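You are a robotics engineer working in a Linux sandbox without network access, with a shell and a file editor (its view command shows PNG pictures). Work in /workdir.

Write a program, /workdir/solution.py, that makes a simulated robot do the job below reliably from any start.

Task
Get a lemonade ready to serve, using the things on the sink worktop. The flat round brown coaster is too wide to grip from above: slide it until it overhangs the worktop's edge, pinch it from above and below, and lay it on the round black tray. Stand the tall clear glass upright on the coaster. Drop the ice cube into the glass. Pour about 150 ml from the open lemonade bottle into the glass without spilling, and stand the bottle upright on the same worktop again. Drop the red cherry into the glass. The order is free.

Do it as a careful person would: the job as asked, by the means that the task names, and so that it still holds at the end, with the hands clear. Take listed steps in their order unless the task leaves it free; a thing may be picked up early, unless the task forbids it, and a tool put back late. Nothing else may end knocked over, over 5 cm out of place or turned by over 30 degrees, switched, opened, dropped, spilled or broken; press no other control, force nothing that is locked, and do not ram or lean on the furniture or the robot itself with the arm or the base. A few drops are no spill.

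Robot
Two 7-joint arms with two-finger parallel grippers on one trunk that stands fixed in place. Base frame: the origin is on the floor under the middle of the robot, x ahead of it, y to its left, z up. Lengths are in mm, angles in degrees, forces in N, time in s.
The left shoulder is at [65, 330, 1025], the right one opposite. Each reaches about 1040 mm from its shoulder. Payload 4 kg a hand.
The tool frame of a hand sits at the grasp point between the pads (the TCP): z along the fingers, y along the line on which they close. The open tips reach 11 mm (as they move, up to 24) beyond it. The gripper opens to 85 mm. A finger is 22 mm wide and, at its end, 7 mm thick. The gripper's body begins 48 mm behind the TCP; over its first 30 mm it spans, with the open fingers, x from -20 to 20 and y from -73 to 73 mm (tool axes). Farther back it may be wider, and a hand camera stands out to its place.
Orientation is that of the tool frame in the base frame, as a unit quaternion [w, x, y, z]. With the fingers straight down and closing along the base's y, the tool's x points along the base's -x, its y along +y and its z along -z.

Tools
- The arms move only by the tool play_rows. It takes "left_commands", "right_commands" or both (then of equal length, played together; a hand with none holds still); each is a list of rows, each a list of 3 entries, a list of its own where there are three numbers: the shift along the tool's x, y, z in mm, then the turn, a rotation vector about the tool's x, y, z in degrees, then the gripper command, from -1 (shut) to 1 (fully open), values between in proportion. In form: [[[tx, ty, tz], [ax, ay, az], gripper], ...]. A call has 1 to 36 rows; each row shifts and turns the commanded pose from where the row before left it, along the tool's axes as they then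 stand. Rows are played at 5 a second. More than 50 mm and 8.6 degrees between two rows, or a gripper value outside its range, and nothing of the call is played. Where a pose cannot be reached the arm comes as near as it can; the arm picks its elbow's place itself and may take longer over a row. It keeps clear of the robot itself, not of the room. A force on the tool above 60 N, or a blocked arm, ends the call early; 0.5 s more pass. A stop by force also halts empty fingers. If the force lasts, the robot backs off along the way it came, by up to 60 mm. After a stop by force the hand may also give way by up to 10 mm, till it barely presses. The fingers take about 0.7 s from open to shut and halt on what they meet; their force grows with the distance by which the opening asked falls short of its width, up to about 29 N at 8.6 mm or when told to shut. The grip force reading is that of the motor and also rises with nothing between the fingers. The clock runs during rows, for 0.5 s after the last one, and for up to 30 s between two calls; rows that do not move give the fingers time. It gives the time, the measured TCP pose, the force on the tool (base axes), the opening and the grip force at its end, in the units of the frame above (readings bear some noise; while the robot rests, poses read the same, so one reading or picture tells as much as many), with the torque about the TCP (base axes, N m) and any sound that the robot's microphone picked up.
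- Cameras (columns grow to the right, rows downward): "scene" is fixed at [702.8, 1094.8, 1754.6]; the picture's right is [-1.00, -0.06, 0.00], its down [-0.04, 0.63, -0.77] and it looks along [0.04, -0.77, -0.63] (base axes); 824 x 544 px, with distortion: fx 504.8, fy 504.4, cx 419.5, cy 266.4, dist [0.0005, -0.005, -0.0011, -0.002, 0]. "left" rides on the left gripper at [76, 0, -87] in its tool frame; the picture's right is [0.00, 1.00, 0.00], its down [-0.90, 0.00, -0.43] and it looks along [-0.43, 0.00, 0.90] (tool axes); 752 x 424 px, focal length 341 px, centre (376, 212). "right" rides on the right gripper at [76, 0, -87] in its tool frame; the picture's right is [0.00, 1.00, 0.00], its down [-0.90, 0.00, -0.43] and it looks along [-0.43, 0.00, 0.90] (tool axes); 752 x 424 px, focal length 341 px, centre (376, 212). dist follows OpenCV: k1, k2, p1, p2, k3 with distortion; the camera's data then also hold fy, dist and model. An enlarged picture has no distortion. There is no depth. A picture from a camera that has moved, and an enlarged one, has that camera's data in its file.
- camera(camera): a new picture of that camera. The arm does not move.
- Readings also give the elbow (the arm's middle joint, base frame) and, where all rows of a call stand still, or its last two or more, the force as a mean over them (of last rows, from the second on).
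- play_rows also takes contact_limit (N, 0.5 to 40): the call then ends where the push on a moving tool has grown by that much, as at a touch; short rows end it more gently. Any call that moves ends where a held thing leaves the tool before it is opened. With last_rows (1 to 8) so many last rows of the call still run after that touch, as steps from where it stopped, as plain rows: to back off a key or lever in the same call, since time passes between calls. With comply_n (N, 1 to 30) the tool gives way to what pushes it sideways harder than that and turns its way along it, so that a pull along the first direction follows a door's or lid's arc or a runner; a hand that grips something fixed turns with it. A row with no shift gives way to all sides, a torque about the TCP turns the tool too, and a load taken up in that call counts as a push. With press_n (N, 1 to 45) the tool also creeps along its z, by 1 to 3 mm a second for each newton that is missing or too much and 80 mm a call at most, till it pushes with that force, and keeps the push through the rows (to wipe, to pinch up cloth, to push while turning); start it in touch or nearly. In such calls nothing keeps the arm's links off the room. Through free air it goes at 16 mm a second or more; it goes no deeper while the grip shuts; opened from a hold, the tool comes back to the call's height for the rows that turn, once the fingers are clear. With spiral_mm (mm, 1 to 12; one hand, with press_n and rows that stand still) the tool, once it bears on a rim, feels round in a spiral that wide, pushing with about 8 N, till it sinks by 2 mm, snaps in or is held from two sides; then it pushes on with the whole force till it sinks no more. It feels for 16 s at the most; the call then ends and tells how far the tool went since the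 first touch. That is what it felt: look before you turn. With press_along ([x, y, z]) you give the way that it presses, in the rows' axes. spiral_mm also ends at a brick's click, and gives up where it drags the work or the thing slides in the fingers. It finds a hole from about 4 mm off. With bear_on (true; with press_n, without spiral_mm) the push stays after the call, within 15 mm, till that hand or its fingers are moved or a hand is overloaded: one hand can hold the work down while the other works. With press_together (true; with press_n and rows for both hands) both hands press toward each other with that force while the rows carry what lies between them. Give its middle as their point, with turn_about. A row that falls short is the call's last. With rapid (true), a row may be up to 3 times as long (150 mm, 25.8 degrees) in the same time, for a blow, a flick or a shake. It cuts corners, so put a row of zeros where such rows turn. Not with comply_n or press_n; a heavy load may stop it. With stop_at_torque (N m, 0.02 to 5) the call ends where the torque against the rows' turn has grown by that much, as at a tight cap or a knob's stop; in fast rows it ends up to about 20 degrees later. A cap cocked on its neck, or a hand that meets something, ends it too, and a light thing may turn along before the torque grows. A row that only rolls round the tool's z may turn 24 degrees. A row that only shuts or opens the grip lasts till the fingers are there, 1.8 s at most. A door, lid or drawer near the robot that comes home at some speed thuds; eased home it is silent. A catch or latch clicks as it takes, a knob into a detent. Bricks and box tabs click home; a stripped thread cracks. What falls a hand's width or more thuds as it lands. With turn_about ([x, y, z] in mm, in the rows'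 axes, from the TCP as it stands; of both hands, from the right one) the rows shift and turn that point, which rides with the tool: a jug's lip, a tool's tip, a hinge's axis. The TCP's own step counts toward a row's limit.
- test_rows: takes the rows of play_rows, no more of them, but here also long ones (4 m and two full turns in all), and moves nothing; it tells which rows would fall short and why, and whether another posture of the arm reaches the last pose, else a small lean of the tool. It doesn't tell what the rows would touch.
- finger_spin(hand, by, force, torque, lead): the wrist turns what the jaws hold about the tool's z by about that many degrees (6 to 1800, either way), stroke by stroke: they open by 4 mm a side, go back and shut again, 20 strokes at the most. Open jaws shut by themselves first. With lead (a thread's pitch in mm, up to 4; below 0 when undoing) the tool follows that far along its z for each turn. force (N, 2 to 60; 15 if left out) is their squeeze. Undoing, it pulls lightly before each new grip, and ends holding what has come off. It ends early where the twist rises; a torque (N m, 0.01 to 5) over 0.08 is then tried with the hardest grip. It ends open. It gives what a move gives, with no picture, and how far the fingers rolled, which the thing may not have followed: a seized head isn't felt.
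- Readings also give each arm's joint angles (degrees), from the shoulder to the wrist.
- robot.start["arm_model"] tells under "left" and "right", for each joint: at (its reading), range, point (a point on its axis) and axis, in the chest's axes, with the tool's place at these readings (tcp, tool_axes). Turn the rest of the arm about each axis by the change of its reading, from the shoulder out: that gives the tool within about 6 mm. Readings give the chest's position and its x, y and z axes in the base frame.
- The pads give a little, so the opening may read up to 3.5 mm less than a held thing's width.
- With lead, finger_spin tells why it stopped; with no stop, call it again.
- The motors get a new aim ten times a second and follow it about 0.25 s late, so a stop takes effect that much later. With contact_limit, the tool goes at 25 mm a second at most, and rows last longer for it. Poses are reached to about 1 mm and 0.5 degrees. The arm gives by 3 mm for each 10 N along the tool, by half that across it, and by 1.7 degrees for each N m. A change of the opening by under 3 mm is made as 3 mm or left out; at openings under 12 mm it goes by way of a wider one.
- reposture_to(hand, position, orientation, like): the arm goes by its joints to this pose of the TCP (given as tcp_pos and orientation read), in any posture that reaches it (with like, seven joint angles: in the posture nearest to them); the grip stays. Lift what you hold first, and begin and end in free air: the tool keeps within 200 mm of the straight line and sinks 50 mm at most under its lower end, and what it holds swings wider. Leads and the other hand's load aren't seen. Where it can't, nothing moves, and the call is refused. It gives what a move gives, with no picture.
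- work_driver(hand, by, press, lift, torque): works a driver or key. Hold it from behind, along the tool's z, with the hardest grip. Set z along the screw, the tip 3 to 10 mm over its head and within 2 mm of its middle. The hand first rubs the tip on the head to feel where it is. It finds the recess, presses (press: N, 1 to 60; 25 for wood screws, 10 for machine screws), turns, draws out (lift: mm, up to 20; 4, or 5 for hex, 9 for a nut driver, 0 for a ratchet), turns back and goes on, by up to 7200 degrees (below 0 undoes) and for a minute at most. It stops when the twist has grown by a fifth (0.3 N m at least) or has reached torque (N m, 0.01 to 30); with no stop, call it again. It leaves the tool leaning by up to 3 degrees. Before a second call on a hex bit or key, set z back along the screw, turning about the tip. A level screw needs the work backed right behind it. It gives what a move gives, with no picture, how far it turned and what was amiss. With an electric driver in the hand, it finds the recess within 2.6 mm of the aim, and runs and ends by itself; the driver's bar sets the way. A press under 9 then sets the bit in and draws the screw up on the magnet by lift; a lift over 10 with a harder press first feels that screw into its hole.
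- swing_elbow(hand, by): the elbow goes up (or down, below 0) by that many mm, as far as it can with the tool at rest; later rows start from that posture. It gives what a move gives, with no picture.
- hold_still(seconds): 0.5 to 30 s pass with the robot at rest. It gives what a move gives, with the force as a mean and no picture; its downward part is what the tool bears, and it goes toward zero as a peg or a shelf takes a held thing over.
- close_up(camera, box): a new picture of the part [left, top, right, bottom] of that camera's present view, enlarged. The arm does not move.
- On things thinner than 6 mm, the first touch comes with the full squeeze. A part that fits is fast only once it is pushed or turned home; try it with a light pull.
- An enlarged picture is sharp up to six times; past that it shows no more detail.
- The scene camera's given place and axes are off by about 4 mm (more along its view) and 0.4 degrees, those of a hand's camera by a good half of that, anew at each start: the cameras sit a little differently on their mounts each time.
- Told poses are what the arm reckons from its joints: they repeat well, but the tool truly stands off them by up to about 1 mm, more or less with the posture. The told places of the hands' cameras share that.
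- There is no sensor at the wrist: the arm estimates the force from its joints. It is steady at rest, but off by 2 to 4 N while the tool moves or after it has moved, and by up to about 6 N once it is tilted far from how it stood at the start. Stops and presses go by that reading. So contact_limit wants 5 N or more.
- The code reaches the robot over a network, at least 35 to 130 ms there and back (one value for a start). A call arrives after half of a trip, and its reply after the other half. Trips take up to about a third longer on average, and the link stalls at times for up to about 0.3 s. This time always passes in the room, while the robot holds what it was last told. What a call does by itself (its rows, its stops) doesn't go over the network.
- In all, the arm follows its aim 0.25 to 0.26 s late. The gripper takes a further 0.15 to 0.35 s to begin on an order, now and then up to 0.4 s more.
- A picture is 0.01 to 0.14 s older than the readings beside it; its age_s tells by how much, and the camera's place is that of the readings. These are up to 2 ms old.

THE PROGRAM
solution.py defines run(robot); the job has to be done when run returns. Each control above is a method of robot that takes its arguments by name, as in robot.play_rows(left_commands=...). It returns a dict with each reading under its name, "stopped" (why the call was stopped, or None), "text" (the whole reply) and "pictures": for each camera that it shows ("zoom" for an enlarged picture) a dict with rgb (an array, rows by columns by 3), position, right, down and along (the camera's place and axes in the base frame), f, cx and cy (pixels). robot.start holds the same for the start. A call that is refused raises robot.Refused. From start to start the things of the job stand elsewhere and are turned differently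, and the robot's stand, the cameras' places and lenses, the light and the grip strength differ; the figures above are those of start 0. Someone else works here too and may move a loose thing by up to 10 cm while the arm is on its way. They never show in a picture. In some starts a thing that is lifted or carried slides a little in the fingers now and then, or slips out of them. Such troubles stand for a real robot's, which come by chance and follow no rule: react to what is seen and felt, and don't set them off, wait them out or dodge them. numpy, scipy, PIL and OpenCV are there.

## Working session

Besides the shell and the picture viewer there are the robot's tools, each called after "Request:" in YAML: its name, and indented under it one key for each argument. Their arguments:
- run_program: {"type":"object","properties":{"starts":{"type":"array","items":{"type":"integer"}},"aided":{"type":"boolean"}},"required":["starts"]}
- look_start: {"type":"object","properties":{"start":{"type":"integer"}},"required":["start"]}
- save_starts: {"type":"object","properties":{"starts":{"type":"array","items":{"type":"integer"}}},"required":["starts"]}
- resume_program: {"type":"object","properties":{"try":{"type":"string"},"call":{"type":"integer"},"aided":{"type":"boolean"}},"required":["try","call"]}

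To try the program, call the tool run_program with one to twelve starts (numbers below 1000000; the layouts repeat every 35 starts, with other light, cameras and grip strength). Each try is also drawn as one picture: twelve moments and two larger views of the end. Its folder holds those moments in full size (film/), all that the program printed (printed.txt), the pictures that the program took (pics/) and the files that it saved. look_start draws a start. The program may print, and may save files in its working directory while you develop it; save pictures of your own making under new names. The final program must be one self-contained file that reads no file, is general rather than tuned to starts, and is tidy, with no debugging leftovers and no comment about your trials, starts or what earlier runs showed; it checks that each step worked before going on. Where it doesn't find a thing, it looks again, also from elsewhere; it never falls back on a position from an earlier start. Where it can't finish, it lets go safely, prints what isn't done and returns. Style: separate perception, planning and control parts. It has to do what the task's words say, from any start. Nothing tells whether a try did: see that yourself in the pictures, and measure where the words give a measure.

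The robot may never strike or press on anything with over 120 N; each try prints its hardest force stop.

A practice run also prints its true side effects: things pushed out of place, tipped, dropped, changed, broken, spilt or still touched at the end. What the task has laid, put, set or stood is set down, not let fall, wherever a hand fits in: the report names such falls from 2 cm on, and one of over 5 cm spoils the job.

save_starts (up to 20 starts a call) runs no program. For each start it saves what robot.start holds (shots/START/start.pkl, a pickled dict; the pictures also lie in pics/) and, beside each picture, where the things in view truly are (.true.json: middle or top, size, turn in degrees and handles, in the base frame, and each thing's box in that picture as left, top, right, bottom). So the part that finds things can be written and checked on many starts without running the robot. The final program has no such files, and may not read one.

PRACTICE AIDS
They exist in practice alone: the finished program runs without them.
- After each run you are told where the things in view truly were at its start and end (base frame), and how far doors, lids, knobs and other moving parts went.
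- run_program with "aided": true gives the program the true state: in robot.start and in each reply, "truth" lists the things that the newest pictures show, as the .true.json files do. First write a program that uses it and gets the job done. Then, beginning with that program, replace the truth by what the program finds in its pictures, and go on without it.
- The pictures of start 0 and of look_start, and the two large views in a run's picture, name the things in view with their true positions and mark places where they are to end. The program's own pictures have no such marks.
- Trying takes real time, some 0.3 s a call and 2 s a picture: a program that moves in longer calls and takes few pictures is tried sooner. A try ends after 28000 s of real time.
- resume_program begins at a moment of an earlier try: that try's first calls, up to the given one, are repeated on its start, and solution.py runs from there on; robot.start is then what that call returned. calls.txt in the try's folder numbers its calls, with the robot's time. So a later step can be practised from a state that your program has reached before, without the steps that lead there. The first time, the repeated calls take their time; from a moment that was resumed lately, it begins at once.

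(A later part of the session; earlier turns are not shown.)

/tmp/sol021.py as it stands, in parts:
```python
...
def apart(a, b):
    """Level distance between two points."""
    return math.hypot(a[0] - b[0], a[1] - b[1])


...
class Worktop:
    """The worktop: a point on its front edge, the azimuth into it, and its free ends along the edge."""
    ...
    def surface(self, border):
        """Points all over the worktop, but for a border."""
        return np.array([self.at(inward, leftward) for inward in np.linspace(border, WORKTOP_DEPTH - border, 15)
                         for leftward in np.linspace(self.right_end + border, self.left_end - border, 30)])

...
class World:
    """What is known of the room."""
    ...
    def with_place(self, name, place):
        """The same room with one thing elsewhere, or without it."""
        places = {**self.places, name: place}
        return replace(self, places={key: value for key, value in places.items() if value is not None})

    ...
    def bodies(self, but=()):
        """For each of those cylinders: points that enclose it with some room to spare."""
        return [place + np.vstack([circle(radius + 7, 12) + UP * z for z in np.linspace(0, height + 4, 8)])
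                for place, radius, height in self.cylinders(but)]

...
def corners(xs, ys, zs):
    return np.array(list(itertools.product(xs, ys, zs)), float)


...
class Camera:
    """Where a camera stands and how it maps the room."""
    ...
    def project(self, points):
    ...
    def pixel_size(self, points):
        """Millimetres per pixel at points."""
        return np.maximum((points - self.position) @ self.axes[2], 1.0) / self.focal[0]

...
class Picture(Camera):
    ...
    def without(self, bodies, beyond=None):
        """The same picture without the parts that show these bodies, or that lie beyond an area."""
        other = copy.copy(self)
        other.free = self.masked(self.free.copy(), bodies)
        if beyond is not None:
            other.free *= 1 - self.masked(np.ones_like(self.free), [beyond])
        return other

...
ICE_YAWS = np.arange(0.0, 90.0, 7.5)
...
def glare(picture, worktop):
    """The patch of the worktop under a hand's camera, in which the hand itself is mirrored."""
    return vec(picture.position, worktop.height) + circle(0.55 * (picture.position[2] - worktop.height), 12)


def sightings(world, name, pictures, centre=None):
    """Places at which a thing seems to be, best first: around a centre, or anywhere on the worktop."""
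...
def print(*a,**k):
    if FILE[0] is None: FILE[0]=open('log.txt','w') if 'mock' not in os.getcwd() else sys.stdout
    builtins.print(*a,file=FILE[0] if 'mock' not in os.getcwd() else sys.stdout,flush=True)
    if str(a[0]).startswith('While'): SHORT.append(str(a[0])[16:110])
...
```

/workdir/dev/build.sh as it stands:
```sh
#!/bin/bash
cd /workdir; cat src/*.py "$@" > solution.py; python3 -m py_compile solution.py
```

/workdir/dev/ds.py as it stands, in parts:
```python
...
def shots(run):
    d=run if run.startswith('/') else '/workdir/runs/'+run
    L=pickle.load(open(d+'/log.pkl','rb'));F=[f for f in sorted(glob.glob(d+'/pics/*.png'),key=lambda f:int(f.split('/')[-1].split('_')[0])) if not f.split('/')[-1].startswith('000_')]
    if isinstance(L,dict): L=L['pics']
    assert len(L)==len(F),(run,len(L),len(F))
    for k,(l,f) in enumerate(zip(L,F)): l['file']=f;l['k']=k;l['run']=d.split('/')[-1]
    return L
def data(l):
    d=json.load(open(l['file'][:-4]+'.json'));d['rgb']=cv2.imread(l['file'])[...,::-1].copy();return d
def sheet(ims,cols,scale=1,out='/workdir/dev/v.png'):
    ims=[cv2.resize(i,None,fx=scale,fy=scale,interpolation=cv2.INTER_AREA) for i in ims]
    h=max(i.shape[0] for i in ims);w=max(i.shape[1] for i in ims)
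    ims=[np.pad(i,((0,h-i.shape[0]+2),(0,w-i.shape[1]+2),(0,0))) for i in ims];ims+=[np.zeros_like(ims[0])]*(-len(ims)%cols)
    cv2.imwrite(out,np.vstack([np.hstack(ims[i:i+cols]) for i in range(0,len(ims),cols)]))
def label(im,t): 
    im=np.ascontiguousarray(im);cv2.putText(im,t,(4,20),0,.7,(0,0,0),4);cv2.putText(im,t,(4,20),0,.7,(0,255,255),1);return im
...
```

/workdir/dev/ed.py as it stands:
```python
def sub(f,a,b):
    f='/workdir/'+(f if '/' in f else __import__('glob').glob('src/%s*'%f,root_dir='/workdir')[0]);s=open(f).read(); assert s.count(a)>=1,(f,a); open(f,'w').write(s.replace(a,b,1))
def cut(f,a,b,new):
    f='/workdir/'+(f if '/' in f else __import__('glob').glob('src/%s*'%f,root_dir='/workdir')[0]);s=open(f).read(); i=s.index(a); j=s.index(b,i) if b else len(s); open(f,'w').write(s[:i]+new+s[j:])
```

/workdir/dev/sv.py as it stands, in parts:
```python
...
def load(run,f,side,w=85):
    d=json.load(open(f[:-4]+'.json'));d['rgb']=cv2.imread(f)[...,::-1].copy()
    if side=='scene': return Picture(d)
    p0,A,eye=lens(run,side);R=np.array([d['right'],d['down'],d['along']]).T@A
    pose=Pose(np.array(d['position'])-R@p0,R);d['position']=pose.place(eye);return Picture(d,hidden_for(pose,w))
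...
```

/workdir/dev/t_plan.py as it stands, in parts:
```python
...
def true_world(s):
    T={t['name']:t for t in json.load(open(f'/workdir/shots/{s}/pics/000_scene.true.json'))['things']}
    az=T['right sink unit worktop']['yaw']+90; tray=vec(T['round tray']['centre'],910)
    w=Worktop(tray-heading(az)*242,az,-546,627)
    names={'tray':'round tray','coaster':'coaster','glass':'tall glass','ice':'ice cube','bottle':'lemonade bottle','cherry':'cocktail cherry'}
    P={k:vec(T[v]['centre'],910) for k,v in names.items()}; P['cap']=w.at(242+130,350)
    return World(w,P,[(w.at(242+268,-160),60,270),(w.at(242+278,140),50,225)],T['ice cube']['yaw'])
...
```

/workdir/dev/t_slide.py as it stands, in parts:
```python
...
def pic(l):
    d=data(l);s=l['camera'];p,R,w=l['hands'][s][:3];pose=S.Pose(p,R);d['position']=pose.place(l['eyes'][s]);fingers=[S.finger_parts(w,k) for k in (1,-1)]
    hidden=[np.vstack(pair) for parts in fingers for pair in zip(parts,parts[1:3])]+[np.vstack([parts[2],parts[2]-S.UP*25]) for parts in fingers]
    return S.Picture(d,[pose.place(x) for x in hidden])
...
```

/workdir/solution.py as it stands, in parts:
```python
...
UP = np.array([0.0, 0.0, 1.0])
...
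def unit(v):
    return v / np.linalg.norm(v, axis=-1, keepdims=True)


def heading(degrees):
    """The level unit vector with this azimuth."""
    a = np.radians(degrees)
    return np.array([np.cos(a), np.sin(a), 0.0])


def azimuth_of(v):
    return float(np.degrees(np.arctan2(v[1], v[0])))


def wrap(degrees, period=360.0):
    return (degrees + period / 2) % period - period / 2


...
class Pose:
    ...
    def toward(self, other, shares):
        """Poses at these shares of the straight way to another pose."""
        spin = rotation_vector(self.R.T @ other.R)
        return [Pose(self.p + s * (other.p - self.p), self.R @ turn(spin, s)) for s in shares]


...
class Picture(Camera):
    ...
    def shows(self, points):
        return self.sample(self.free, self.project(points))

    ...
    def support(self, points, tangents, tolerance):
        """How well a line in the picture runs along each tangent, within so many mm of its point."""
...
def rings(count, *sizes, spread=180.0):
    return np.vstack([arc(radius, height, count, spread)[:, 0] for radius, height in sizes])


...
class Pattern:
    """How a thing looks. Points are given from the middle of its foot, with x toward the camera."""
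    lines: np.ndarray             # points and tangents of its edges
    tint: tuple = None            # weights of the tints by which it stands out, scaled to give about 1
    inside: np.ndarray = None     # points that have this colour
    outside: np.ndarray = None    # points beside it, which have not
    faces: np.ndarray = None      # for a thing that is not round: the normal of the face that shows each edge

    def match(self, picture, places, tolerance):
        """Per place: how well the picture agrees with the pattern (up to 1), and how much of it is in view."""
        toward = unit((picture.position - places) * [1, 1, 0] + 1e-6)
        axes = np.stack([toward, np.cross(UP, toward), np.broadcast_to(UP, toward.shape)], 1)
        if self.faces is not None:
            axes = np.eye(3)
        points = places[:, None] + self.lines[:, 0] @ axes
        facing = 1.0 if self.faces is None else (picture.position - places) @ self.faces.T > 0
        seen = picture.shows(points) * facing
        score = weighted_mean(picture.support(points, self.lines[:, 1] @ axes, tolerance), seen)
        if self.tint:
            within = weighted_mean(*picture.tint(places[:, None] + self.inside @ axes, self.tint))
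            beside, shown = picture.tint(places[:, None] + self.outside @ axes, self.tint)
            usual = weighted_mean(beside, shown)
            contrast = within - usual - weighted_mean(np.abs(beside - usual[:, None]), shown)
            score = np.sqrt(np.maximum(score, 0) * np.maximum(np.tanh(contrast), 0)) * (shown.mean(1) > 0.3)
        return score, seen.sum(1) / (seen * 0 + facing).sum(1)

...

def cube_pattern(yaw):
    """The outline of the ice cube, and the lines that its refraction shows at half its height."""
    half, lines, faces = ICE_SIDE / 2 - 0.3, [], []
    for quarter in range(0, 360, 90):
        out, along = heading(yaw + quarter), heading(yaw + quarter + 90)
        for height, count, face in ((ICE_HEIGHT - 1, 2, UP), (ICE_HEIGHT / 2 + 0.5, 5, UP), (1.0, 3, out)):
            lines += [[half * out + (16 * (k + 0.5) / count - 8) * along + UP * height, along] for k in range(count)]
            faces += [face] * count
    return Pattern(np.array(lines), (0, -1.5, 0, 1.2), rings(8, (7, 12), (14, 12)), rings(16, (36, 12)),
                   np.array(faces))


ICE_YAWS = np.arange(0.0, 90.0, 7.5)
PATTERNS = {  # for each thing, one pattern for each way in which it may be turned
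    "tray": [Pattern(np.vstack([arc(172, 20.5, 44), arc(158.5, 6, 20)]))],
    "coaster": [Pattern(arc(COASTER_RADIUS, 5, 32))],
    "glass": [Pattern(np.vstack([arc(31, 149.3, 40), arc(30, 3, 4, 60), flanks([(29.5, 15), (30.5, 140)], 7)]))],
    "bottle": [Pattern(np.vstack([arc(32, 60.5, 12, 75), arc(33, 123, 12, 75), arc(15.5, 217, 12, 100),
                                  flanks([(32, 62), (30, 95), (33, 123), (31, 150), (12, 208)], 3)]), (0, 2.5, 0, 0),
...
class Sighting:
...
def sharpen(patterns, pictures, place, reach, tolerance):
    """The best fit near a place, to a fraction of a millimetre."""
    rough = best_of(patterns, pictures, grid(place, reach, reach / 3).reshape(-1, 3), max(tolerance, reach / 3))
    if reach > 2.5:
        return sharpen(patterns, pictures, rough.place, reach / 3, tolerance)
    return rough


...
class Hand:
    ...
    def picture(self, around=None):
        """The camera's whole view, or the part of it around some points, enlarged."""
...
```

```bash
cd /workdir && ls runs | tail -40; cat dev/t_slide.py dev/t_ice3.py dev/t_ice4.py dev/ds.py dev/lg.sh dev/par.sh dev/util.py; cp solution.py dev/solution_run021.py; du -sh runs; df -h /workdir | tail -1
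```

```text
012_start0
012_start13
012_start15
012_start21
012_start26
012_start29
012_start3
012_start32
012_start5
012_start8
013_start26
014_start21
015_start21
016_start21
017_start21
018_start21
019_start26
020_start0
020_start10
020_start14
020_start2
020_start21
020_start22
020_start26
020_start30
020_start4
020_start6
021_start106
021_start108
021_start109
021_start110
021_start112
021_start113
021_start114
021_start116
021_start117
021_start118
021_start120
021_start131
022_start109
import sys,glob,re;sys.path.insert(0,'/workdir/dev');sys.path.insert(0,'/workdir')
from ds import *
import solution as S
def pic(l):
    d=data(l);s=l['camera'];p,R,w=l['hands'][s][:3];pose=S.Pose(p,R);d['position']=pose.place(l['eyes'][s]);fingers=[S.finger_parts(w,k) for k in (1,-1)]
    hidden=[np.vstack(pair) for parts in fingers for pair in zip(parts,parts[1:3])]+[np.vstack([parts[2],parts[2]-S.UP*25]) for parts in fingers]
    return S.Picture(d,[pose.place(x) for x in hidden])
def profile(l,pat=None):
    s=l['camera'];pose=S.Pose(*l['hands'][s][:2]);hold=S.Hold(l['hands'][s][3],*l['holds'][s])
    P=pic(l).in_frame(S.Pose(pose.place(hold.foot),pose.R@hold.upright.T));z=np.arange(-80,15.)
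    return z,(pat or S.PATTERNS[hold.name][0]).score([P],z[:,None]*S.UP,1.0)
if __name__=='__main__':
  for r in sorted(glob.glob('/workdir/runs/02[01]_*')):
    L=shots(r)
    for k in re.findall(r' slide (\d+)',open(r+'/log.txt').read()):
        z,s=profile(L[int(k)]);i=s.argmax();o=np.abs(z-z[i])>6
        print(r[-12:],k,z[i],'%.2f'%s[i],'2nd %.2f at %d'%(s[o].max(),z[o][s[o].argmax()]))
import sys,glob,re;sys.path.insert(0,'/workdir/dev');sys.path.insert(0,'/workdir')
from t_slide import *
from t_plan import true_world
def cases(pat='02[01]_*'):
    for r in sorted(glob.glob('/workdir/runs/'+pat)):
        try: n=int(r.split('start')[1]);W=true_world(n%35);L=shots(r)
        except Exception: continue
        for l in L:
            if l['tag'] in('inspect:ice','approach:ice') and l['tool']=='camera':
                c=S.Camera({**data(l)});px=c.project(W.places['ice']+S.UP*12)
                if abs(px[0]-376)<60 and np.linalg.norm(c.position-W.places['ice'])<400: yield n,W,l,L[l['k']+1]
if __name__=='__main__':
    ims=[]
    for n,W,a,b in cases():
        P=[pic(a),pic(b)];f=S.sharpen(S.PATTERNS['ice'],P,W.places['ice'],6.,1.5);pt=S.PATTERNS['ice'][f.variant];e=S.replace(pt,tint=None)
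        t=[(pt.match(p,f.place[None],1.5)[0][0],e.match(p,f.place[None],1.5)[0][0]) for p in P]
        d=P[0].position-f.place
        s='%d %d %s %.2f  full %.2f e%.2f zoom %.2f e%.2f  el %.0f d %.0f'%(n,a['k'],a['tag'][:3],f.score,*t[0],*t[1],np.degrees(np.arcsin(d[2]/np.linalg.norm(d))),np.linalg.norm(d))
        if a['tag'][0]=='i' or f.score<.5: print(s)
        if f.score<.48 and f.score>.25:
            im=data(b)['rgb'][...,::-1].copy();c=P[1].project(f.place+S.UP*12).astype(int);w=int(38/P[1].pixel_size(f.place))
            cr=cv2.getRectSubPix(im,(2*w,2*w),tuple(map(float,c)));ims.append(label(cv2.resize(cr,(250,250)),'%d %d %.2f'%(n,a['k'],f.score)))
    sheet(ims,6)
import sys;sys.path.insert(0,'/workdir/dev')
from t_ice3 import *
# rectified, camera-facing edge fields by relative yaw
B={}
g=np.arange(-30,30,.25);U,V=np.meshgrid(g,g)
for n,W,a,b in cases('0[12][012]_*'):
    try: P=pic(b)
    except Exception: continue
    yaw=W.ice_yaw;pat=S.cube_pattern(yaw);f=S.sharpen([pat],[P],W.places['ice'],6.,1.5)
    if f.score<.35: continue
    d=P.position-f.place;rel=S.wrap(S.azimuth_of(d)-yaw,90);t=S.unit(d*[1,1,0]);s=np.cross(S.UP,t)*(1 if rel>0 else -1)
    pts=f.place+S.UP*12+V[...,None]*t+U[...,None]*s;px=P.project(pts)
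    lg=P.sample(P.logs(),px).mean(2);lg-=cv2.GaussianBlur(lg,(0,0),20);e=np.linalg.norm(P.sample(P.edge_maps[1],px/2),axis=2)
    B.setdefault(int(min(abs(rel),44.9)//9),[]).append((lg/lg.std(),e))
ims=[]
for k in (0,1):
  for b in sorted(B):
    m=np.mean([x[k] for x in B[b]],0);m=(m*30+128) if k==0 else m*400
    im=cv2.resize(cv2.cvtColor(np.clip(m,0,255).astype(np.uint8),8),None,fx=1.3,fy=1.3)
    rel=b*9+4.5
    for q in range(0,360,90):
        o=S.heading(q-rel);al=S.heading(q-rel+90)
        for h,c in((23,(255,0,0)),(12.5,(0,0,255)),(1,(0,255,0))):
            for u in (-6,0,6):
                p=12.7*o+u*al;x=p[1];y=p[0]-(h-12)/np.tan(np.radians(50));cv2.circle(im,(int((x+30)*5.2),int((y+30)*5.2)),1,c,-1)
    ims.append(label(im,'%d n%d'%(b*9,len(B[b]))))
sheet(ims,5)
"""Dataset of the pictures taken in aided runs."""
import sys,glob,pickle,json,cv2,numpy as np; sys.path.insert(0,'/workdir'); sys.path.insert(0,'/workdir/dev')
def shots(run):
    d=run if run.startswith('/') else '/workdir/runs/'+run
    L=pickle.load(open(d+'/log.pkl','rb'));F=[f for f in sorted(glob.glob(d+'/pics/*.png'),key=lambda f:int(f.split('/')[-1].split('_')[0])) if not f.split('/')[-1].startswith('000_')]
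    if isinstance(L,dict): L=L['pics']
    assert len(L)==len(F),(run,len(L),len(F))
    for k,(l,f) in enumerate(zip(L,F)): l['file']=f;l['k']=k;l['run']=d.split('/')[-1]
    return L
def data(l):
    d=json.load(open(l['file'][:-4]+'.json'));d['rgb']=cv2.imread(l['file'])[...,::-1].copy();return d
def sheet(ims,cols,scale=1,out='/workdir/dev/v.png'):
    ims=[cv2.resize(i,None,fx=scale,fy=scale,interpolation=cv2.INTER_AREA) for i in ims]
    h=max(i.shape[0] for i in ims);w=max(i.shape[1] for i in ims)
    ims=[np.pad(i,((0,h-i.shape[0]+2),(0,w-i.shape[1]+2),(0,0))) for i in ims];ims+=[np.zeros_like(ims[0])]*(-len(ims)%cols)
    cv2.imwrite(out,np.vstack([np.hstack(ims[i:i+cols]) for i in range(0,len(ims),cols)]))
def label(im,t): 
    im=np.ascontiguousarray(im);cv2.putText(im,t,(4,20),0,.7,(0,0,0),4);cv2.putText(im,t,(4,20),0,.7,(0,255,255),1);return im
if __name__=='__main__':
    L=shots(sys.argv[1]);ks=[int(k) for k in sys.argv[4:]]
    sheet([label(cv2.imread(L[k]['file']),'%d %s'%(k,L[k]['tag'])) for k in ks],int(sys.argv[2]),float(sys.argv[3]))
#!/bin/bash
# lg.sh RUN START PATTERN BEFORE AFTER [nth]
grep -v " pic " /workdir/runs/$1_start$2/log.txt | sed 's/^ *[0-9]*r *[0-9.]* *//; s/ q \[[^]]*\]//; s/\.0\b//g; s/, /,/g; s/  */ /g; s/While trying to//' | grep -E -B${4:-6} -A${5:-2} -m${6:-1} "$3" | cut -c1-${W:-200}
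#!/bin/bash
# par.sh script args... : splits the args over two processes
export OMP_NUM_THREADS=1 OPENBLAS_NUM_THREADS=1
S=$1; shift; n=$(( ($#+1)/2 ))
python3 $S "${@:1:$n}" > /tmp/a.txt 2>&1 & python3 $S "${@:$((n+1))}" > /tmp/b.txt 2>&1; wait; cat /tmp/a.txt /tmp/b.txt
import json,cv2,glob,numpy as np,pickle
def load(path):
    d=json.load(open(path[:-4]+'.json'))
    d={k:(np.array(v) if isinstance(v,list) else v) for k,v in d.items()}
    d['rgb']=cv2.imread(path)[...,::-1].copy(); return d
def rp(run,n): return load(glob.glob('/workdir/runs/%03d*/pics/%03d_*.png'%(run,n))[0])
def proj(p,X):
    d=np.array(X)-p['position']; z=d@p['along']
    return np.stack([p['cx']+p['f']*(d@p['right'])/z, p['cy']+p['f']*(d@p['down'])/z],-1)
def ring(c,r,z,n=90):
    a=np.arange(n)*2*np.pi/n; return np.c_[c[0]+r*np.cos(a),c[1]+r*np.sin(a),np.full(n,z)]
def crop(p,X,curves,S=3,pad=25):
    uv=proj(p,X);lo=np.maximum(uv.min(0)-pad,0).astype(int);hi=(uv.max(0)+pad).astype(int)
    im=cv2.resize(p['rgb'][lo[1]:hi[1],lo[0]:hi[0],::-1],None,fx=S,fy=S,interpolation=cv2.INTER_CUBIC)
    for c in curves:
        for u,v in (proj(p,c)-lo)*S: cv2.circle(im,(int(u),int(v)),1,(0,255,0),-1)
    return im
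def side(ims,out='/workdir/dev/v.png'):
    h=max(i.shape[0] for i in ims); cv2.imwrite(out,np.hstack([np.pad(i,((0,h-i.shape[0]),(0,4),(0,0))) for i in ims]))
2.9G	runs
/dev/vda        252G  4.5G   77G   6% /
```

```bash
cd /workdir && cat dev/mock.py dev/truth.py dev/replay.py
```

```text
"""Kinematic stand-in for the robot, for checking the program's logic offline."""
import sys,os,time,pickle,json; sys.path.insert(0,'/workdir'); sys.path.insert(0,'/workdir/dev')
import importlib.util
src=''.join(open(f).read() for f in sorted(__import__('glob').glob('/workdir/src/*.py'))+['/workdir/dev/log.py','/workdir/dev/truth.py']);fn='/tmp/mock_%d.py'%os.getpid();open(fn,'w').write(src)
spec=importlib.util.spec_from_file_location('solution',fn);S=importlib.util.module_from_spec(spec);sys.modules['solution']=S;spec.loader.exec_module(S)
from solution import np,Pose,Rotation,UP,vec,heading,turn,apart
from t_plan import true_world,arms_of
NAMES={'tray':'round tray','coaster':'coaster','glass':'tall glass','ice':'ice cube','bottle':'lemonade bottle','cherry':'cocktail cherry','cap':'lid'}
H={'tray':24,'coaster':6,'glass':150,'ice':24,'bottle':233,'cherry':19,'cap':16};WID={'coaster':6,'glass':62,'ice':26,'bottle':58,'cherry':20}
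class Mock:
    class Refused(Exception): pass
    def __init__(s,n,seed=None):
        s.d=pickle.load(open(f'/workdir/shots/{n%35}/start.pkl','rb'));s.W=true_world(n%35);s.arms=arms_of(n%35);s.clock=0
        s.q={k:np.array(s.d[k+'_joint angles']) for k in S.SIDES};s.w={k:85. for k in S.SIDES};s.held={k:None for k in S.SIDES}
        s.P={k:s.fk(k) for k in S.SIDES};s.rng=np.random.default_rng(n);s.move=n>=35;s.moved=set();s.hits=[];s.vol=0.;s.tilt=0.;s.a0=s.rng.uniform(74,87);s.k=s.rng.uniform(8,20);s.y=s.rng.uniform(20,30);s.t=0.;s.hist=[(0,0.)];s.tilts=[(0,0.)];s.slip=n>=70
        s.start={**s.d,**s.reply()};s.start['pictures']=s.d['pictures']
    def fk(s,k):
        p,R,_,_=s.arms[k].forward(s.q[k][None]);return Pose(p[0],R[0])
    def truth(s):
        w=s.W.worktop
        T=[dict(name=NAMES[k],centre=list((p+UP*H[k]/2).round()),foot_top_z=[round(p[2]),0],yaw=s.W.ice_yaw,tilt=0) for k,p in s.W.places.items()]
        T+=[dict(name=n,centre=list(c[0]),foot_top_z=[910,0],tilt=0) for n,c in zip(('spray bottle','washing-up liquid'),s.W.clutter)]
        return T+[dict(name='right sink unit worktop',yaw=w.azimuth-90)]
    def flow(s):
        while s.t<s.clock:
            s.t+=.05
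            if s.tilts[-1][0]<s.t-1 and s.tilts[-1][1]<60: continue
            a=np.interp(s.t-.25,*zip(*s.tilts[-60:]));s.vol+=.05*s.k*max(0,a-s.a0-s.vol/s.y)**1.3;s.hist.append((s.t,s.vol))
    def seen_volume(s): s.flow();v=np.interp(s.clock-.3,*zip(*s.hist));s.clock+=.3;return v
    def reply(s,stopped=None,text=''):
        s.flow();r=dict(stopped=stopped,text=text,clock=s.clock,truth=s.truth())
        for k in S.SIDES:
            x,y,z,w=Rotation.from_matrix(s.P[k].R).as_quat()
            r.update({k+'_tcp_pos':s.P[k].p,k+'_orientation':[w,x,y,z],k+'_joint angles':s.q[k],k+'_gripper_width':round(s.w[k],1),k+'_finger_force':28 if s.held[k] else 0,k+'_wrist_force':[0,0,0]})
        return r
    def camera(s,camera): s.clock+=.2;return dict(s.reply(),pictures={camera:s.d['pictures'][camera]})
    def close_up(s,camera,box): s.clock+=.2;return dict(s.reply(),pictures={'zoom':s.d['pictures'][camera]})
    def hold_still(s,seconds): s.clock+=seconds; return s.reply()
    def reposture_to(s,hand,position,orientation,like):
        s.q[hand]=np.array(like);s.P[hand]=s.fk(hand);s.clock+=6;return s.reply()
    def swing_elbow(s,hand,by):
        A=s.arms[hand];q=s.q[hand][None];h0=A.elbow_height(q)[0]
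        for _ in range(60):
            C=np.vstack([A.solve(q+s.rng.normal(0,4,(12,7)),[s.P[hand]]*12,5)[0],q]);q=C[A.elbow_height(C).argmax()][None]
            if A.elbow_height(q)[0]>h0+by: break
        s.q[hand]=q[0];s.clock+=3;return s.reply()
    def test_rows(s,**kw):
        k='left' if 'left_commands' in kw else 'right';P,q=s.P[k],s.q[k][None]
        for t,a,g in kw[k+'_commands']:
            N=Pose(P.place(t),P.R@turn(a,1))
            for x in S.sweep([P,N],50,9)[1:]: q,m=s.arms[k].solve(q,[x],6)
            if m[0]>4: return dict(text='would fall short')
            P=N
        return dict(text='every row is in reach')
    def play_rows(s,contact_limit=None,**kw):
        k='left' if 'left_commands' in kw else 'right';rows=kw[k+'_commands'];assert 1<=len(rows)<=36;s.clock+=.1
        s.tilts.append((s.clock,s.tilts[-1][1]))
        for t,a,g in rows:
            assert np.linalg.norm(t)<=50 and np.linalg.norm(a)<=8.6 and -1<=g<=1
            N=Pose(s.P[k].place(t),s.P[k].R@turn(a,1));q,m=s.arms[k].solve(s.q[k][None],[N],6);s.clock+=.2
            if m[0]>8: print('MOCK: out of reach',m)
            s.q[k]=q[0];old,s.P[k]=s.P[k],N;P=s.W.places;want=(g+1)*42.5
            if s.held[k]:
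                n,loc,up=s.held[k]
                if n=='bottle': s.tilts.append((s.clock,np.degrees(np.arccos(min(1,(N.R@up)[2])))))
                if s.slip and n in('ice','cherry','coaster') and n+'slip' not in s.moved and s.rng.random()<.12 and N.p[2]>960:
                    s.moved.add(n+'slip');c=s.W.set_down(n,P[n]+np.r_[s.rng.normal(0,15,2),0]);r=S.SHAPES[n][0][0]
                    if s.W.worktop.margin(c)>15 and s.W.gap_to_things(c,(n,'coaster'))>r: P[n]=c;s.held[k]=None;s.w[k]=want;return s.reply('thing left')
                if want>WID[n]: s.held[k]=None;s.w[k]=want;P[n]=s.W.set_down(n,P[n])
                else:
                    P[n]=N.place(loc)
                    if contact_limit and P[n][2]<s.W.set_down(n,P[n])[2]: return s.reply('touch')
            else:
                s.w[k]=want
                if want<18:
                    for n in WID:
                        l=N.local(P[n]+UP*(min(H[n]/2,N.p[2]-P[n][2]) if H[n]<100 else N.p[2]-P[n][2]))
                        if np.abs(l[:2]).max()<12 and -15<l[2]<(70 if n=='coaster' else 28): s.held[k]=(n,N.local(P[n]),N.R[2]);s.w[k]=WID[n]
                pts=N.place(S.hand_points(round(s.w[k])))
                if contact_limit and s.W.gap_to_room(pts).min()<0: return s.reply('touch')
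                tip=N.place(S.lowest_corner(s.w[k],75))
                if tip[2]<915 and abs(s.w[k]-55)<1 and apart(tip,P['coaster'])<43: P['coaster']=vec(tip+S.unit(vec(N.p-old.p+[1e-9,0,0],0))*42,910)
                for n in WID:
                    if s.move and n not in s.moved and apart(N.p,P[n])<220 and N.p[2]<1120 and P[n][2]==910:
                        s.moved.add(n)
                        for _ in range(50):
                            c=P[n]+heading(s.rng.uniform(0,360))*s.rng.uniform(30,100);r=S.SHAPES[n][0][0]
                            if s.W.worktop.margin(c)>r+12 and s.W.gap_to_things(c,(n,))>r+10 and apart(c,P['tray'])>180+r and apart(c,N.p)>120: P[n]=c;break
            pts=N.place(S.hand_points(round(s.w[k])))
            g=min(s.W.gap_to_room(pts).min(),s.W.gap_to_things(pts,('coaster','ice','cherry')+((s.held[k][0],) if s.held[k] else ())).min())
            if g<-2: s.hits.append((round(s.clock),round(g)))
        s.clock+=.5
        return s.reply()
if __name__=='__main__':
    os.makedirs('/tmp/mock',exist_ok=True);os.chdir('/tmp/mock')
    import io,contextlib
    for n in map(int,sys.argv[1:]):
        m=Mock(n);S.TRUE.clear();S.JOB[0]=None;t=time.time();f=io.StringIO()
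        with contextlib.redirect_stdout(f): S.run(m)
        out=f.getvalue();open(f'/tmp/mock/{n}.txt','w').write(out);P=m.W.places
        ok=apart(P['coaster'],P['tray'])<30 and all(apart(P[k],P['coaster'])<15 for k in('glass','ice','cherry')) and abs(m.vol-150)<15 and not any(m.held.values())
        print(n,'OK' if ok else 'FAIL','sim %d cpu %d vol %d'%(m.clock,time.time()-t,m.vol),'swings',out.count(' repo'),'hits',m.hits[:3],[l[16:] for l in out.split('\n') if l.startswith(('While','MOCK','Trace'))][:6],flush=True)
# ---- mock only: truth instead of perception ----
def true_room():
    az=TRUE['top']['yaw']+90; tray=true_foot('tray'); return World(Worktop(vec(tray,910)-heading(az)*242,az,-550,655),{'tray':tray})
def find_room(pictures): return true_room()
def find_clutter(world,pictures): return replace(world,clutter=[(true_foot(k),60.,280.) for k in('spray','soap')])
def sightings(world,name,pictures,centre=None):
    p=true_foot(name)+np.r_[np.random.normal(0,1,2),0]
    hidden=name in('ice','cherry') and apart(p,true_foot('glass'))<30
    return [Sighting(.0 if (centre is not None and apart(p,centre)>MOVED_BY*1.2) or hidden else .8,p,int(round(TRUE['ice']['yaw']%90/7.5))%12)]
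def novelty(*a): return 9.
def find_neck(*a): return Sighting(.8,np.zeros(3))
def find_eye(p): return EYE
def _read(self,picture):
    v=JOB[0].link.robot.seen_volume()
    self.has_risen=v>=5;return None if v<5 else v+sum(x for k,x in DISPLACES.items() if apart(true_foot(k),true_foot('glass'))<30)+np.random.normal(0,1.2)
Gauge.read=_read;Gauge.__init__=lambda *a:None
def find_slide(p,pose,hold): return hold
_P=Picture.__init__
def _init(self,data,hidden=()): Camera.__init__(self,data);self.free=np.ones((424,752),np.float32)
Picture.__init__=_init
"""state(run,k): a Job on the mock robot in the state of log entry k."""
import sys,os,pickle;sys.path.insert(0,'/workdir/dev')
os.makedirs('/tmp/mock',exist_ok=True);os.chdir('/tmp/mock')
from mock import *
def state(run,k,**q):
    L=pickle.load(open(f'/workdir/runs/{run}/log.pkl','rb'));l=L[k];n=int(run.split('start')[1]);m=Mock(n%35)
    for s in S.SIDES: m.q[s]=np.array(q.get(s,l['hands'][s][4]),float);m.P[s]=m.fk(s);m.w[s]=l['hands'][s][2]
    m.W.places.update(l['places']);m.start={**m.d,**m.reply()};m.start['pictures']=m.d['pictures']
    S.note_truth(m.start);J=S.Job(m);S.JOB[0]=J;J.world=S.replace(m.W,places=dict(m.W.places))
    if 'world' in l: w=l['world'];J.world=S.World(S.Worktop(*w[0]),dict(l['places']),w[1],w[2])
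    else: J.world=S.replace(J.world,ice_yaw=l['truth']['ice']['yaw'] if 'ice' in l['truth'] else 0)
    for s,(foot,up) in l['holds'].items(): J.hands[s].hold=S.Hold(l['hands'][s][3],foot,up);m.held[s]=(l['hands'][s][3],foot,up[2]);J.hands[s].opening=0
    return J,m,L
```

```bash
cd /workdir && cat > dev/t_ice5.py <<'E'
"""cache crops around true ice and ghosts"""
import sys;sys.path.insert(0,'/workdir/dev')
from t_ice3 import *
import copy
def crop(P,place,r=62):
    px=P.project(place+S.corners((-r,r),(-r,r),(0,24)));lo=(np.clip(px.min(0),0,P.size)//8*8).astype(int);hi=(np.clip(px.max(0),0,P.size)//8*8+8).astype(int)
    if (hi-lo<=16).any(): return None
    Q=copy.copy(P);Q.centre=np.float32(P.centre-lo);Q.rgb=None
    c=lambda m,k: m[lo[1]>>k:hi[1]>>k,lo[0]>>k:hi[0]>>k].copy()
    Q.free=c(P.free,0);Q.tints=c(P.tints,1);Q.edge_maps=[c(m,k) for k,m in enumerate(P.edge_maps)];return Q
D=[]
for r in sorted(glob.glob('/workdir/runs/02[01]_*')):
    n=int(r.split('start')[1]);W=true_world(n%35)
    try: L=shots(r)
    except Exception: continue
    for l in L:
        if l['tag'] in('inspect:ice','approach:ice') and l['tool']=='camera':
            P=[pic(l),pic(L[l['k']+1])];w=S.World(S.Worktop(*l['world'][0]),dict(l['places']),l['world'][1]) if 'world' in l else W
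            centre=P[0].position+ (lambda d:d*(P[0].position[2]-922)/-d[2])(P[1].axes[2]+0*P[1].axes[0]+(376-P[1].centre[0])/P[1].focal[0]*P[1].axes[0]+(212-P[1].centre[1])/P[1].focal[0]*P[1].axes[1]);centre[2]=910
            o=w.with_place('ice',None);F=S.sightings(o,'ice',P,centre)
            V=[p.without(o.bodies(but=('tray','ice'))+[S.glare(p,w.worktop)],w.worktop.surface(8)) for p in P]
            final=[x['places']['ice'] for x in L if x['tag'].startswith('drop') and 'ice' in x['places']][:1]
            got=[]
            for f in F:
                if any(S.apart(f.place,g)<12 for g in got): continue
                got.append(f.place);true=min(S.apart(f.place,p) for p in [W.places['ice']]+final)
                if 8<true<30 or (true>=30 and len(got)>3): continue
                C=[c for c in(crop(v,f.place) for v in V) if c]
                D.append(dict(n=n,k=l['k'],tag=l['tag'],true=true<=8,P=C,place=f.place,score=f.score,yaw=S.ICE_YAWS[f.variant]))
    print(n,[('%.2f'%d['score']) for d in D if d['n']==n and d['true']],max([d['score'] for d in D if d['n']==n and not d['true']]),flush=True)
pickle.dump(D,open('/tmp/ice.pkl','wb'))
E
export OMP_NUM_THREADS=1 OPENBLAS_NUM_THREADS=1; time python3 dev/t_ice5.py; ls -la /tmp/ice.pkl
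```

```text
0 ['0.61', '0.65', '0.66'] 0.28245102915825837
10 ['0.65', '0.70', '0.70'] 0.3235490655561342
14 ['0.44', '0.69', '0.79'] 0.2410749147733189
2 ['0.64', '0.68', '0.70'] 0.05229232211907705
21 ['0.66', '0.52', '0.53'] 0.28557829558849335
22 ['0.67', '0.70', '0.59'] 0.1115391492115488
26 ['0.45', '0.55', '0.67', '0.70'] 0.4651731056411995
30 ['0.55', '0.64', '0.64'] 0.35058843592802685
4 ['0.49', '0.46', '0.52', '0.54'] 0.3864077410914681
6 ['0.45', '0.53', '0.69', '0.70'] 0.38321412649106174
106 ['0.48', '0.46', '0.71', '0.59'] 0.12881326544949895
108 ['0.51', '0.59', '0.69', '0.72'] 0.31299263864044213
109 ['0.43', '0.45', '0.60', '0.59'] 0.3694461963393471
110 ['0.53', '0.43'] 0.3985239068667094
112 ['0.41', '0.42', '0.43', '0.34', '0.39', '0.42', '0.43', '0.40', '0.43', '0.51', '0.54', '0.55'] 0.33993014288968604
113 ['0.45', '0.66', '0.65', '0.41', '0.44', '0.45', '0.49', '0.63', '0.63'] 0.2796502091045131
114 ['0.49', '0.44', '0.60', '0.61'] 0.19341060714590988
116 ['0.40', '0.56', '0.50', '0.52'] 0.07921245536971308
117 ['0.59', '0.64', '0.63'] 0.28667638699213666
118 ['0.68', '0.70', '0.69'] 0.12468907930978182
120 ['0.59', '0.61', '0.61', '0.61'] 0.276918194169894
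131 ['0.45', '0.55', '0.62', '0.66'] 0.36013662815093994
-rw-r--r-- 1 agent agent 1477246668 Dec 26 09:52 /tmp/ice.pkl
real	1m59.279s
user	1m25.986s
sys	0m33.862s
```

```bash
cd /workdir && cat > dev/t_ice6.py <<'E'
import sys,pickle;sys.path.insert(0,'/workdir/dev');sys.path.insert(0,'/workdir')
import solution as S,numpy as np
D=pickle.load(open('/tmp/ice.pkl','rb'));H=np.arange(-2,27,1.5);A=np.array([-9,-6,-3,0,3,6,9.])
T={};V={}
for d in D:
    if not d['true'] or d['tag'][0]!='i' and d['score']>.6: continue
    for P in d['P'][-1:]:
        v=P.position-d['place'];rel=abs(S.wrap(S.azimuth_of(v)-d['yaw'],90));b='corner' if rel>25 else 'face'
        for q in range(0,360,90):
            out,al=S.heading(d['yaw']+q),S.heading(d['yaw']+q+90);c=out@S.unit(v*[1,1,0]);k='near' if c>.45 else 'far' if c<-.45 else 'side'
            sg=1 if al@v>0 else -1
            pts=d['place']+12.7*out+H[:,None,None]*S.UP+sg*A[:,None]*al
            T.setdefault((b,k),[]).append(P.support(pts,al,1.5))
            cn=S.unit(out+al);c=cn@S.unit(v*[1,1,0]);k='near' if c>.5 else 'far' if c<-.5 else 'side'
            pts=d['place']+np.arange(12,21.)[:,None,None]*cn+np.arange(2,24,4.)[:,None]*S.UP
            V.setdefault((b,k),[]).append(P.support(pts,S.UP,1.5))
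np.set_printoptions(linewidth=200)
for b in('corner','face'):
    print(b,'along (toward camera +)',A,[k for k in sorted(T) if k[0]==b])
    for i,h in enumerate(H): print('%5.1f'%h,*[' '.join('%3d'%(100*x) for x in np.mean(T[k],0)[i])+' |' for k in sorted(T) if k[0]==b])
    print('vertical, heights 2..22',[k for k in sorted(V) if k[0]==b])
    for i,h in enumerate(range(12,21)): print('%5.1f'%h,*[' '.join('%3d'%(100*x) for x in np.mean(V[k],0)[i])+' |' for k in sorted(V) if k[0]==b])
E
export OMP_NUM_THREADS=1 OPENBLAS_NUM_THREADS=1; time python3 dev/t_ice6.py
```

```text
corner along (toward camera +) [-9. -6. -3.  0.  3.  6.  9.] [('corner', 'far'), ('corner', 'near')]
 -2.0   0  -1   0 -10  -8  13  17 |  14  34  47  52  55  55  31 |
 -0.5   0  -1   0  -1  -7   7  21 |  12  33  58  65  68  70  50 |
  1.0   0   0   0   3  -1   2  16 |   2  18  54  66  70  73  60 |
  2.5   1   0   0   4   4  -2   5 | -13  -2  34  57  60  61  56 |
  4.0   3   2   2   6   5  -4  -7 | -23 -20   6  36  43  45  45 |
  5.5  10   5   5   8   6  -5 -19 | -23 -32 -17  17  28  28  29 |
  7.0  21  14  11  10   9 -10 -25 | -16 -33 -22   4  21  20  16 |
  8.5  33  31  21  17  13 -12 -27 |  -4 -21 -11   0  22  21   7 |
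 10.0  42  51  36  28  16  -6 -25 |   6  -7   1   7  27  29   4 |
 11.5  48  65  55  39  25   4 -19 |  10   3   9  20  32  39   1 |
 13.0  46  74  70  45  37  14  -9 |   9   7   8  29  31  41  -1 |
 14.5  36  77  77  50  44  26   0 |   6   5   3  27  25  34   0 |
 16.0  25  70  75  53  43  38  14 |   1   1   3  17  18  26   4 |
 17.5  19  57  70  57  45  44  30 |  -3  -1   6   9  14  20  11 |
 19.0  22  48  67  59  50  48  42 |  -4  -7   9   7  13  16  16 |
 20.5  25  41  61  57  50  48  45 | -14 -13   7   5  10  11  14 |
 22.0  20  32  46  48  42  39  39 | -32 -18  -1   2   8   8   7 |
 23.5  10  19  26  31  27  25  24 | -45 -25 -12   0   4   5   2 |
 25.0   4  10  12  15  14  13  13 | -46 -37 -19  -4   0   2   1 |
 26.5   2   4   6   7   7   6   5 | -39 -43 -22  -9  -1   0   0 |
vertical, heights 2..22 [('corner', 'far'), ('corner', 'near'), ('corner', 'side')]
 12.0   0   0   0  -5 -32  -3 |  11  -7  -7 -12  10   0 |   1   5  32  61  36   9 |
 13.0   0   0   0 -10 -24  -5 |  12   3 -10  -7   3   3 |  -6   0  31  66  41  12 |
 14.0   0   0   1 -17 -14 -10 |   7  12  -8  -3  -8   8 | -11  -1  25  60  41  13 |
 15.0   0   0   1 -25  -6 -14 |  -2  16  -1  -2 -10  10 | -10   4  22  47  38  13 |
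 16.0   0   0   0 -25  -7 -13 | -14  19   8  -2  -8   5 |   0  14  29  42  38  15 |
 17.0   0   1  -4 -17 -11  -9 | -22  17  16  -1  -2  -1 |  11  26  41  43  38  18 |
 18.0   0   4 -12 -11 -13  -5 | -23   9  21   3  -3  -4 |  17  26  37  34  30  15 |
 19.0   0   5 -18 -10 -14  -2 | -15  -1  25   8  -4  -2 |  12  16  21  19  15   7 |
 20.0   2   2 -18 -13 -12  -1 |  -7  -9  23  16  -4  -2 |   5   6   8   7   5   1 |
face along (toward camera +) [-9. -6. -3.  0.  3.  6.  9.] [('face', 'far'), ('face', 'near'), ('face', 'side')]
 -2.0  12  15  18  19  17  12   1 |  11  18  25  28  30  26  16 |  19  25  27  20  19  22   1 |
 -0.5   5   7   9   9   9   4  -4 |  19  29  38  41  42  37  24 |  20  23  29  26  18  25  11 |
  1.0   2   3   3   4   3   0  -9 |  22  33  42  45  43  38  25 |  24  22  30  31  21  25  20 |
  2.5   0   2   2   2   2  -1 -12 |  15  26  34  35  33  28  16 |  28  23  28  33  28  23  26 |
  4.0   0   2   2   2   2  -1 -14 |   2  14  20  20  19  15   4 |  33  25  26  35  33  23  28 |
  5.5   0   3   3   4   3  -1 -15 |  -7   5   9   9  10   8  -1 |  39  30  25  34  36  27  27 |
  7.0   5   8   7   7   7   1 -12 |  -9   5   9  10  12  11  -1 |  45  35  28  30  38  33  24 |
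  8.5  15  20  19  19  20  14   0 |  -2  13  20  23  26  24   7 |  48  41  32  29  38  36  26 |
 10.0  29  39  38  39  40  34  18 |   9  27  41  44  48  42  20 |  46  47  37  31  35  38  30 |
 11.5  38  54  53  54  57  51  34 |  19  39  57  59  60  52  28 |  39  50  43  35  33  39  35 |
 13.0  39  57  56  59  61  57  38 |  20  41  58  57  57  49  26 |  31  48  48  40  34  38  37 |
 14.5  33  48  47  50  50  47  30 |  12  32  44  41  41  33  16 |  23  43  51  44  37  35  39 |
 16.0  19  30  31  29  29  26  16 |  -1  16  22  21  21  16   3 |  17  36  50  48  41  35  39 |
 17.5  10  16  19  16  15  15  11 | -10   4   9  10  11   8  -2 |  14  28  45  51  44  38  36 |
 19.0  10  14  19  17  17  18  17 | -10   2   9  10  11   9  -1 |  14  22  39  51  47  42  36 |
 20.5  12  18  22  18  21  23  20 |  -4  10  17  20  22  18   4 |  12  18  31  46  49  44  38 |
 22.0  11  15  19  15  18  19  15 |   0  20  29  35  37  32  10 |   7  16  24  39  49  45  40 |
 23.5   7   9  11   9  11  11   8 |  -2  23  37  44  46  41  15 |   3  12  19  31  44  46  42 |
 25.0   4   4   5   5   6   5   4 |  -8  17  34  41  43  40  16 |   2   7  15  24  36  46  42 |
 26.5   4   3   3   4   5   4   4 | -15   4  21  27  28  26   9 |   2   3  11  18  29  40  42 |
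vertical, heights 2..22 [('face', 'far'), ('face', 'near'), ('face', 'side')]
 12.0 -11   1   1 -23 -44 -11 |  -3 -33 -11   0 -17  -3 |   5   6  22  33  12  16 |
 13.0  -4   5   3 -28 -36 -10 |   5 -22 -16   5  -6  -1 |   2   9  31  42  16  18 |
 14.0   3   9   5 -29 -24 -10 |   9  -6 -16   9   4   5 |  -1  14  35  43  20  15 |
 15.0  11  17   8 -24 -11  -9 |   8  10  -7  14  16  15 |  -1  19  39  38  22  10 |
 16.0  19  26  10 -15  -1  -5 |   6  22   6  20  27  25 |   2  25  41  37  28   8 |
 17.0  28  34  13  -3   3  -1 |   4  26  22  26  36  33 |   9  29  42  37  29  12 |
 18.0  36  38  15   5   5   1 |   2  23  30  29  37  36 |  11  27  38  38  26  16 |
 19.0  41  37  16  10   4   2 |   0  15  27  27  31  32 |   9  18  25  28  17  14 |
 20.0  39  31  14   8   2   0 |   0   6  18  21  23  24 |   4   9  14  14   7   5 |
real	0m8.946s
user	0m0.911s
sys	0m7.919s
```

```bash
cd /workdir && python3 - <<'E'
import sys;sys.path.insert(0,'dev')
from ed import *
sub('22','''    faces: np.ndarray = None      # for a thing that is not round: the normal of the face that shows each edge
''','''    sides: np.ndarray = None      # for a thing that is not round: from where each edge shows, as azimuth and spread
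''')
cut('22','        if self.faces is not None:','        seen = picture.shows(points) * facing','''        facing = 1.0
        if self.sides is not None:
            azimuths = np.degrees(np.arctan2(toward[:, 1:2], toward[:, :1]))
            axes, facing = np.eye(3), np.abs(wrap(azimuths - self.sides[:, 0])) < self.sides[:, 1]
        points = places[:, None] + self.lines[:, 0] @ axes
''')
cut('22','def cube_pattern','ICE_YAWS =','''CUBE_LINES = (  # the camera's azimuth from a face's normal, its spread; places along the face and up it, on level lines
    (0, 28, ((1.5, 12), (4.5, 12), (2.5, 1), (2.5, 24))),
    (45, 20, ((-2, 0.5), (1, 0.5), (4, 0.5), (7, 0.5), (5, 12))),
    (90, 25, ((-6, 11.5), (-2, 15), (2, 19), (6, 22))),
    (135, 20, ((-6, 12), (-6, 15), (-3, 14), (-3, 17.5), (0, 18), (4, 19))),
    (180, 28, ((1, 12.5), (3.5, 12.5), (6, 12.5))))


def cube_pattern(yaw):
    """The outline of the ice cube and the lines that its refraction shows, which change with the side it is seen from."""
    lines, sides = [], []
    for normal, sense in itertools.product(yaw + np.arange(0, 360, 90), (1, -1)):
        out, along = heading(normal), heading(normal + 90 * sense)
        for azimuth, spread, spots in CUBE_LINES:
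            lines += [[12.7 * out + offset * along + height * UP, along] for offset, height in spots]
            sides += [(normal + azimuth * sense, spread)] * len(spots)
        lines += [[reach * (out + along) + height * UP, UP] for reach, height in ((9.4, 14), (12, 10))]
        sides += [(normal + 135 * sense, 30)] * 2
    return Pattern(np.array(lines), (0, -1.5, 0, 1.2), rings(8, (7, 12), (14, 12)), rings(16, (36, 12)),
                   np.array(sides))


''')
E
dev/build.sh dev/log.py
cat > dev/t_ice7.py <<'E'
import sys,pickle;sys.path.insert(0,'/workdir/dev');sys.path.insert(0,'/workdir')
import solution as S,numpy as np
from t_plan import true_world
D=pickle.load(open('/tmp/ice.pkl','rb'));Y={n:true_world(n%35) for n in {d['n'] for d in D}}
def ev(name,pats):
    R=[]
    for d in D:
        if not d['true'] and d['score']<.15: continue
        f=S.sharpen(pats,d['P'],d['place'],3.,1.5) if pats else S.Sighting(d['score'],d['place'],int(d['yaw']/7.5))
        W=Y[d['n']];same=S.apart(d['place'],W.places['ice'])<8
        R.append((d['true'],f.score,abs(S.wrap(S.ICE_YAWS[f.variant]-W.ice_yaw,90)) if same else np.nan,S.apart(f.place,W.places['ice']) if same else np.nan,d['n'],d['k']))
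    R=np.array(R,float);t=R[R[:,0]>0];g=R[R[:,0]==0]
    print(name,'true',np.percentile(t[:,1],[0,5,15,30,50,80]).round(2),'ghost',np.sort(g[:,1])[::-1][:8].round(2),'yaw',np.nanpercentile(t[:,2],[50,90,100]).round(),'pos',np.nanpercentile(t[:,3],[50,90,100]).round(1),g[g[:,1].argsort()[::-1][:3],4:].tolist(),flush=True)
if __name__=='__main__':
    ev('old',None);ev('new',S.PATTERNS['ice'])
E
export OMP_NUM_THREADS=1 OPENBLAS_NUM_THREADS=1; time python3 dev/t_ice7.py
```

```text
old true [0.34 0.41 0.44 0.49 0.59 0.66] ghost [0.47 0.4  0.39 0.39 0.39 0.38 0.38 0.38] yaw [ 4. 20. 43.] pos [1.6 4.2 7.8] [[26.0, 33.0], [110.0, 27.0], [110.0, 27.0]]
new true [0.27 0.5  0.55 0.6  0.66 0.72] ghost [0.5  0.47 0.45 0.41 0.4  0.4  0.4  0.4 ] yaw [ 2.  6. 10.] pos [1.5 4.2 7.7] [[110.0, 27.0], [4.0, 19.0], [109.0, 21.0]]
real	0m29.431s
user	0m25.096s
sys	0m4.263s
```

```bash
cd /workdir && cat > dev/t_ice8.py <<'E'
import sys;sys.path.insert(0,'/workdir/dev')
from t_ice7 import *
from ds import *
from t_slide import pic
ims=[]
for d in D:
    if not d['true'] and d['score']<.15: continue
    f=S.sharpen(S.PATTERNS['ice'],d['P'],d['place'],3.,1.5)
    if (f.score<.52 if d['true'] else f.score>.39):
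        L=shots(glob.glob('/workdir/runs/02[01]_start%d'%d['n'])[0]);b=L[d['k']+1];c=S.Camera(data(b));px=c.project(f.place+S.UP*12)
        if not ((px>30)&(px<c.size-30)).all(): b=L[d['k']];c=S.Camera(data(b));px=c.project(f.place+S.UP*12)
        w=int(45/c.pixel_size(f.place));cr=cv2.getRectSubPix(cv2.imread(b['file']),(2*w,2*w),tuple(map(float,px)))
        ims.append(label(cv2.resize(cr,(230,230)),'%s %d %d %.2f'%('T' if d['true'] else 'G',d['n'],d['k'],f.score)))
sheet(ims,6)
E
export OMP_NUM_THREADS=1 OPENBLAS_NUM_THREADS=1; time python3 dev/t_ice8.py
```

```text
real	0m30.123s
user	0m27.721s
sys	0m2.311s
```

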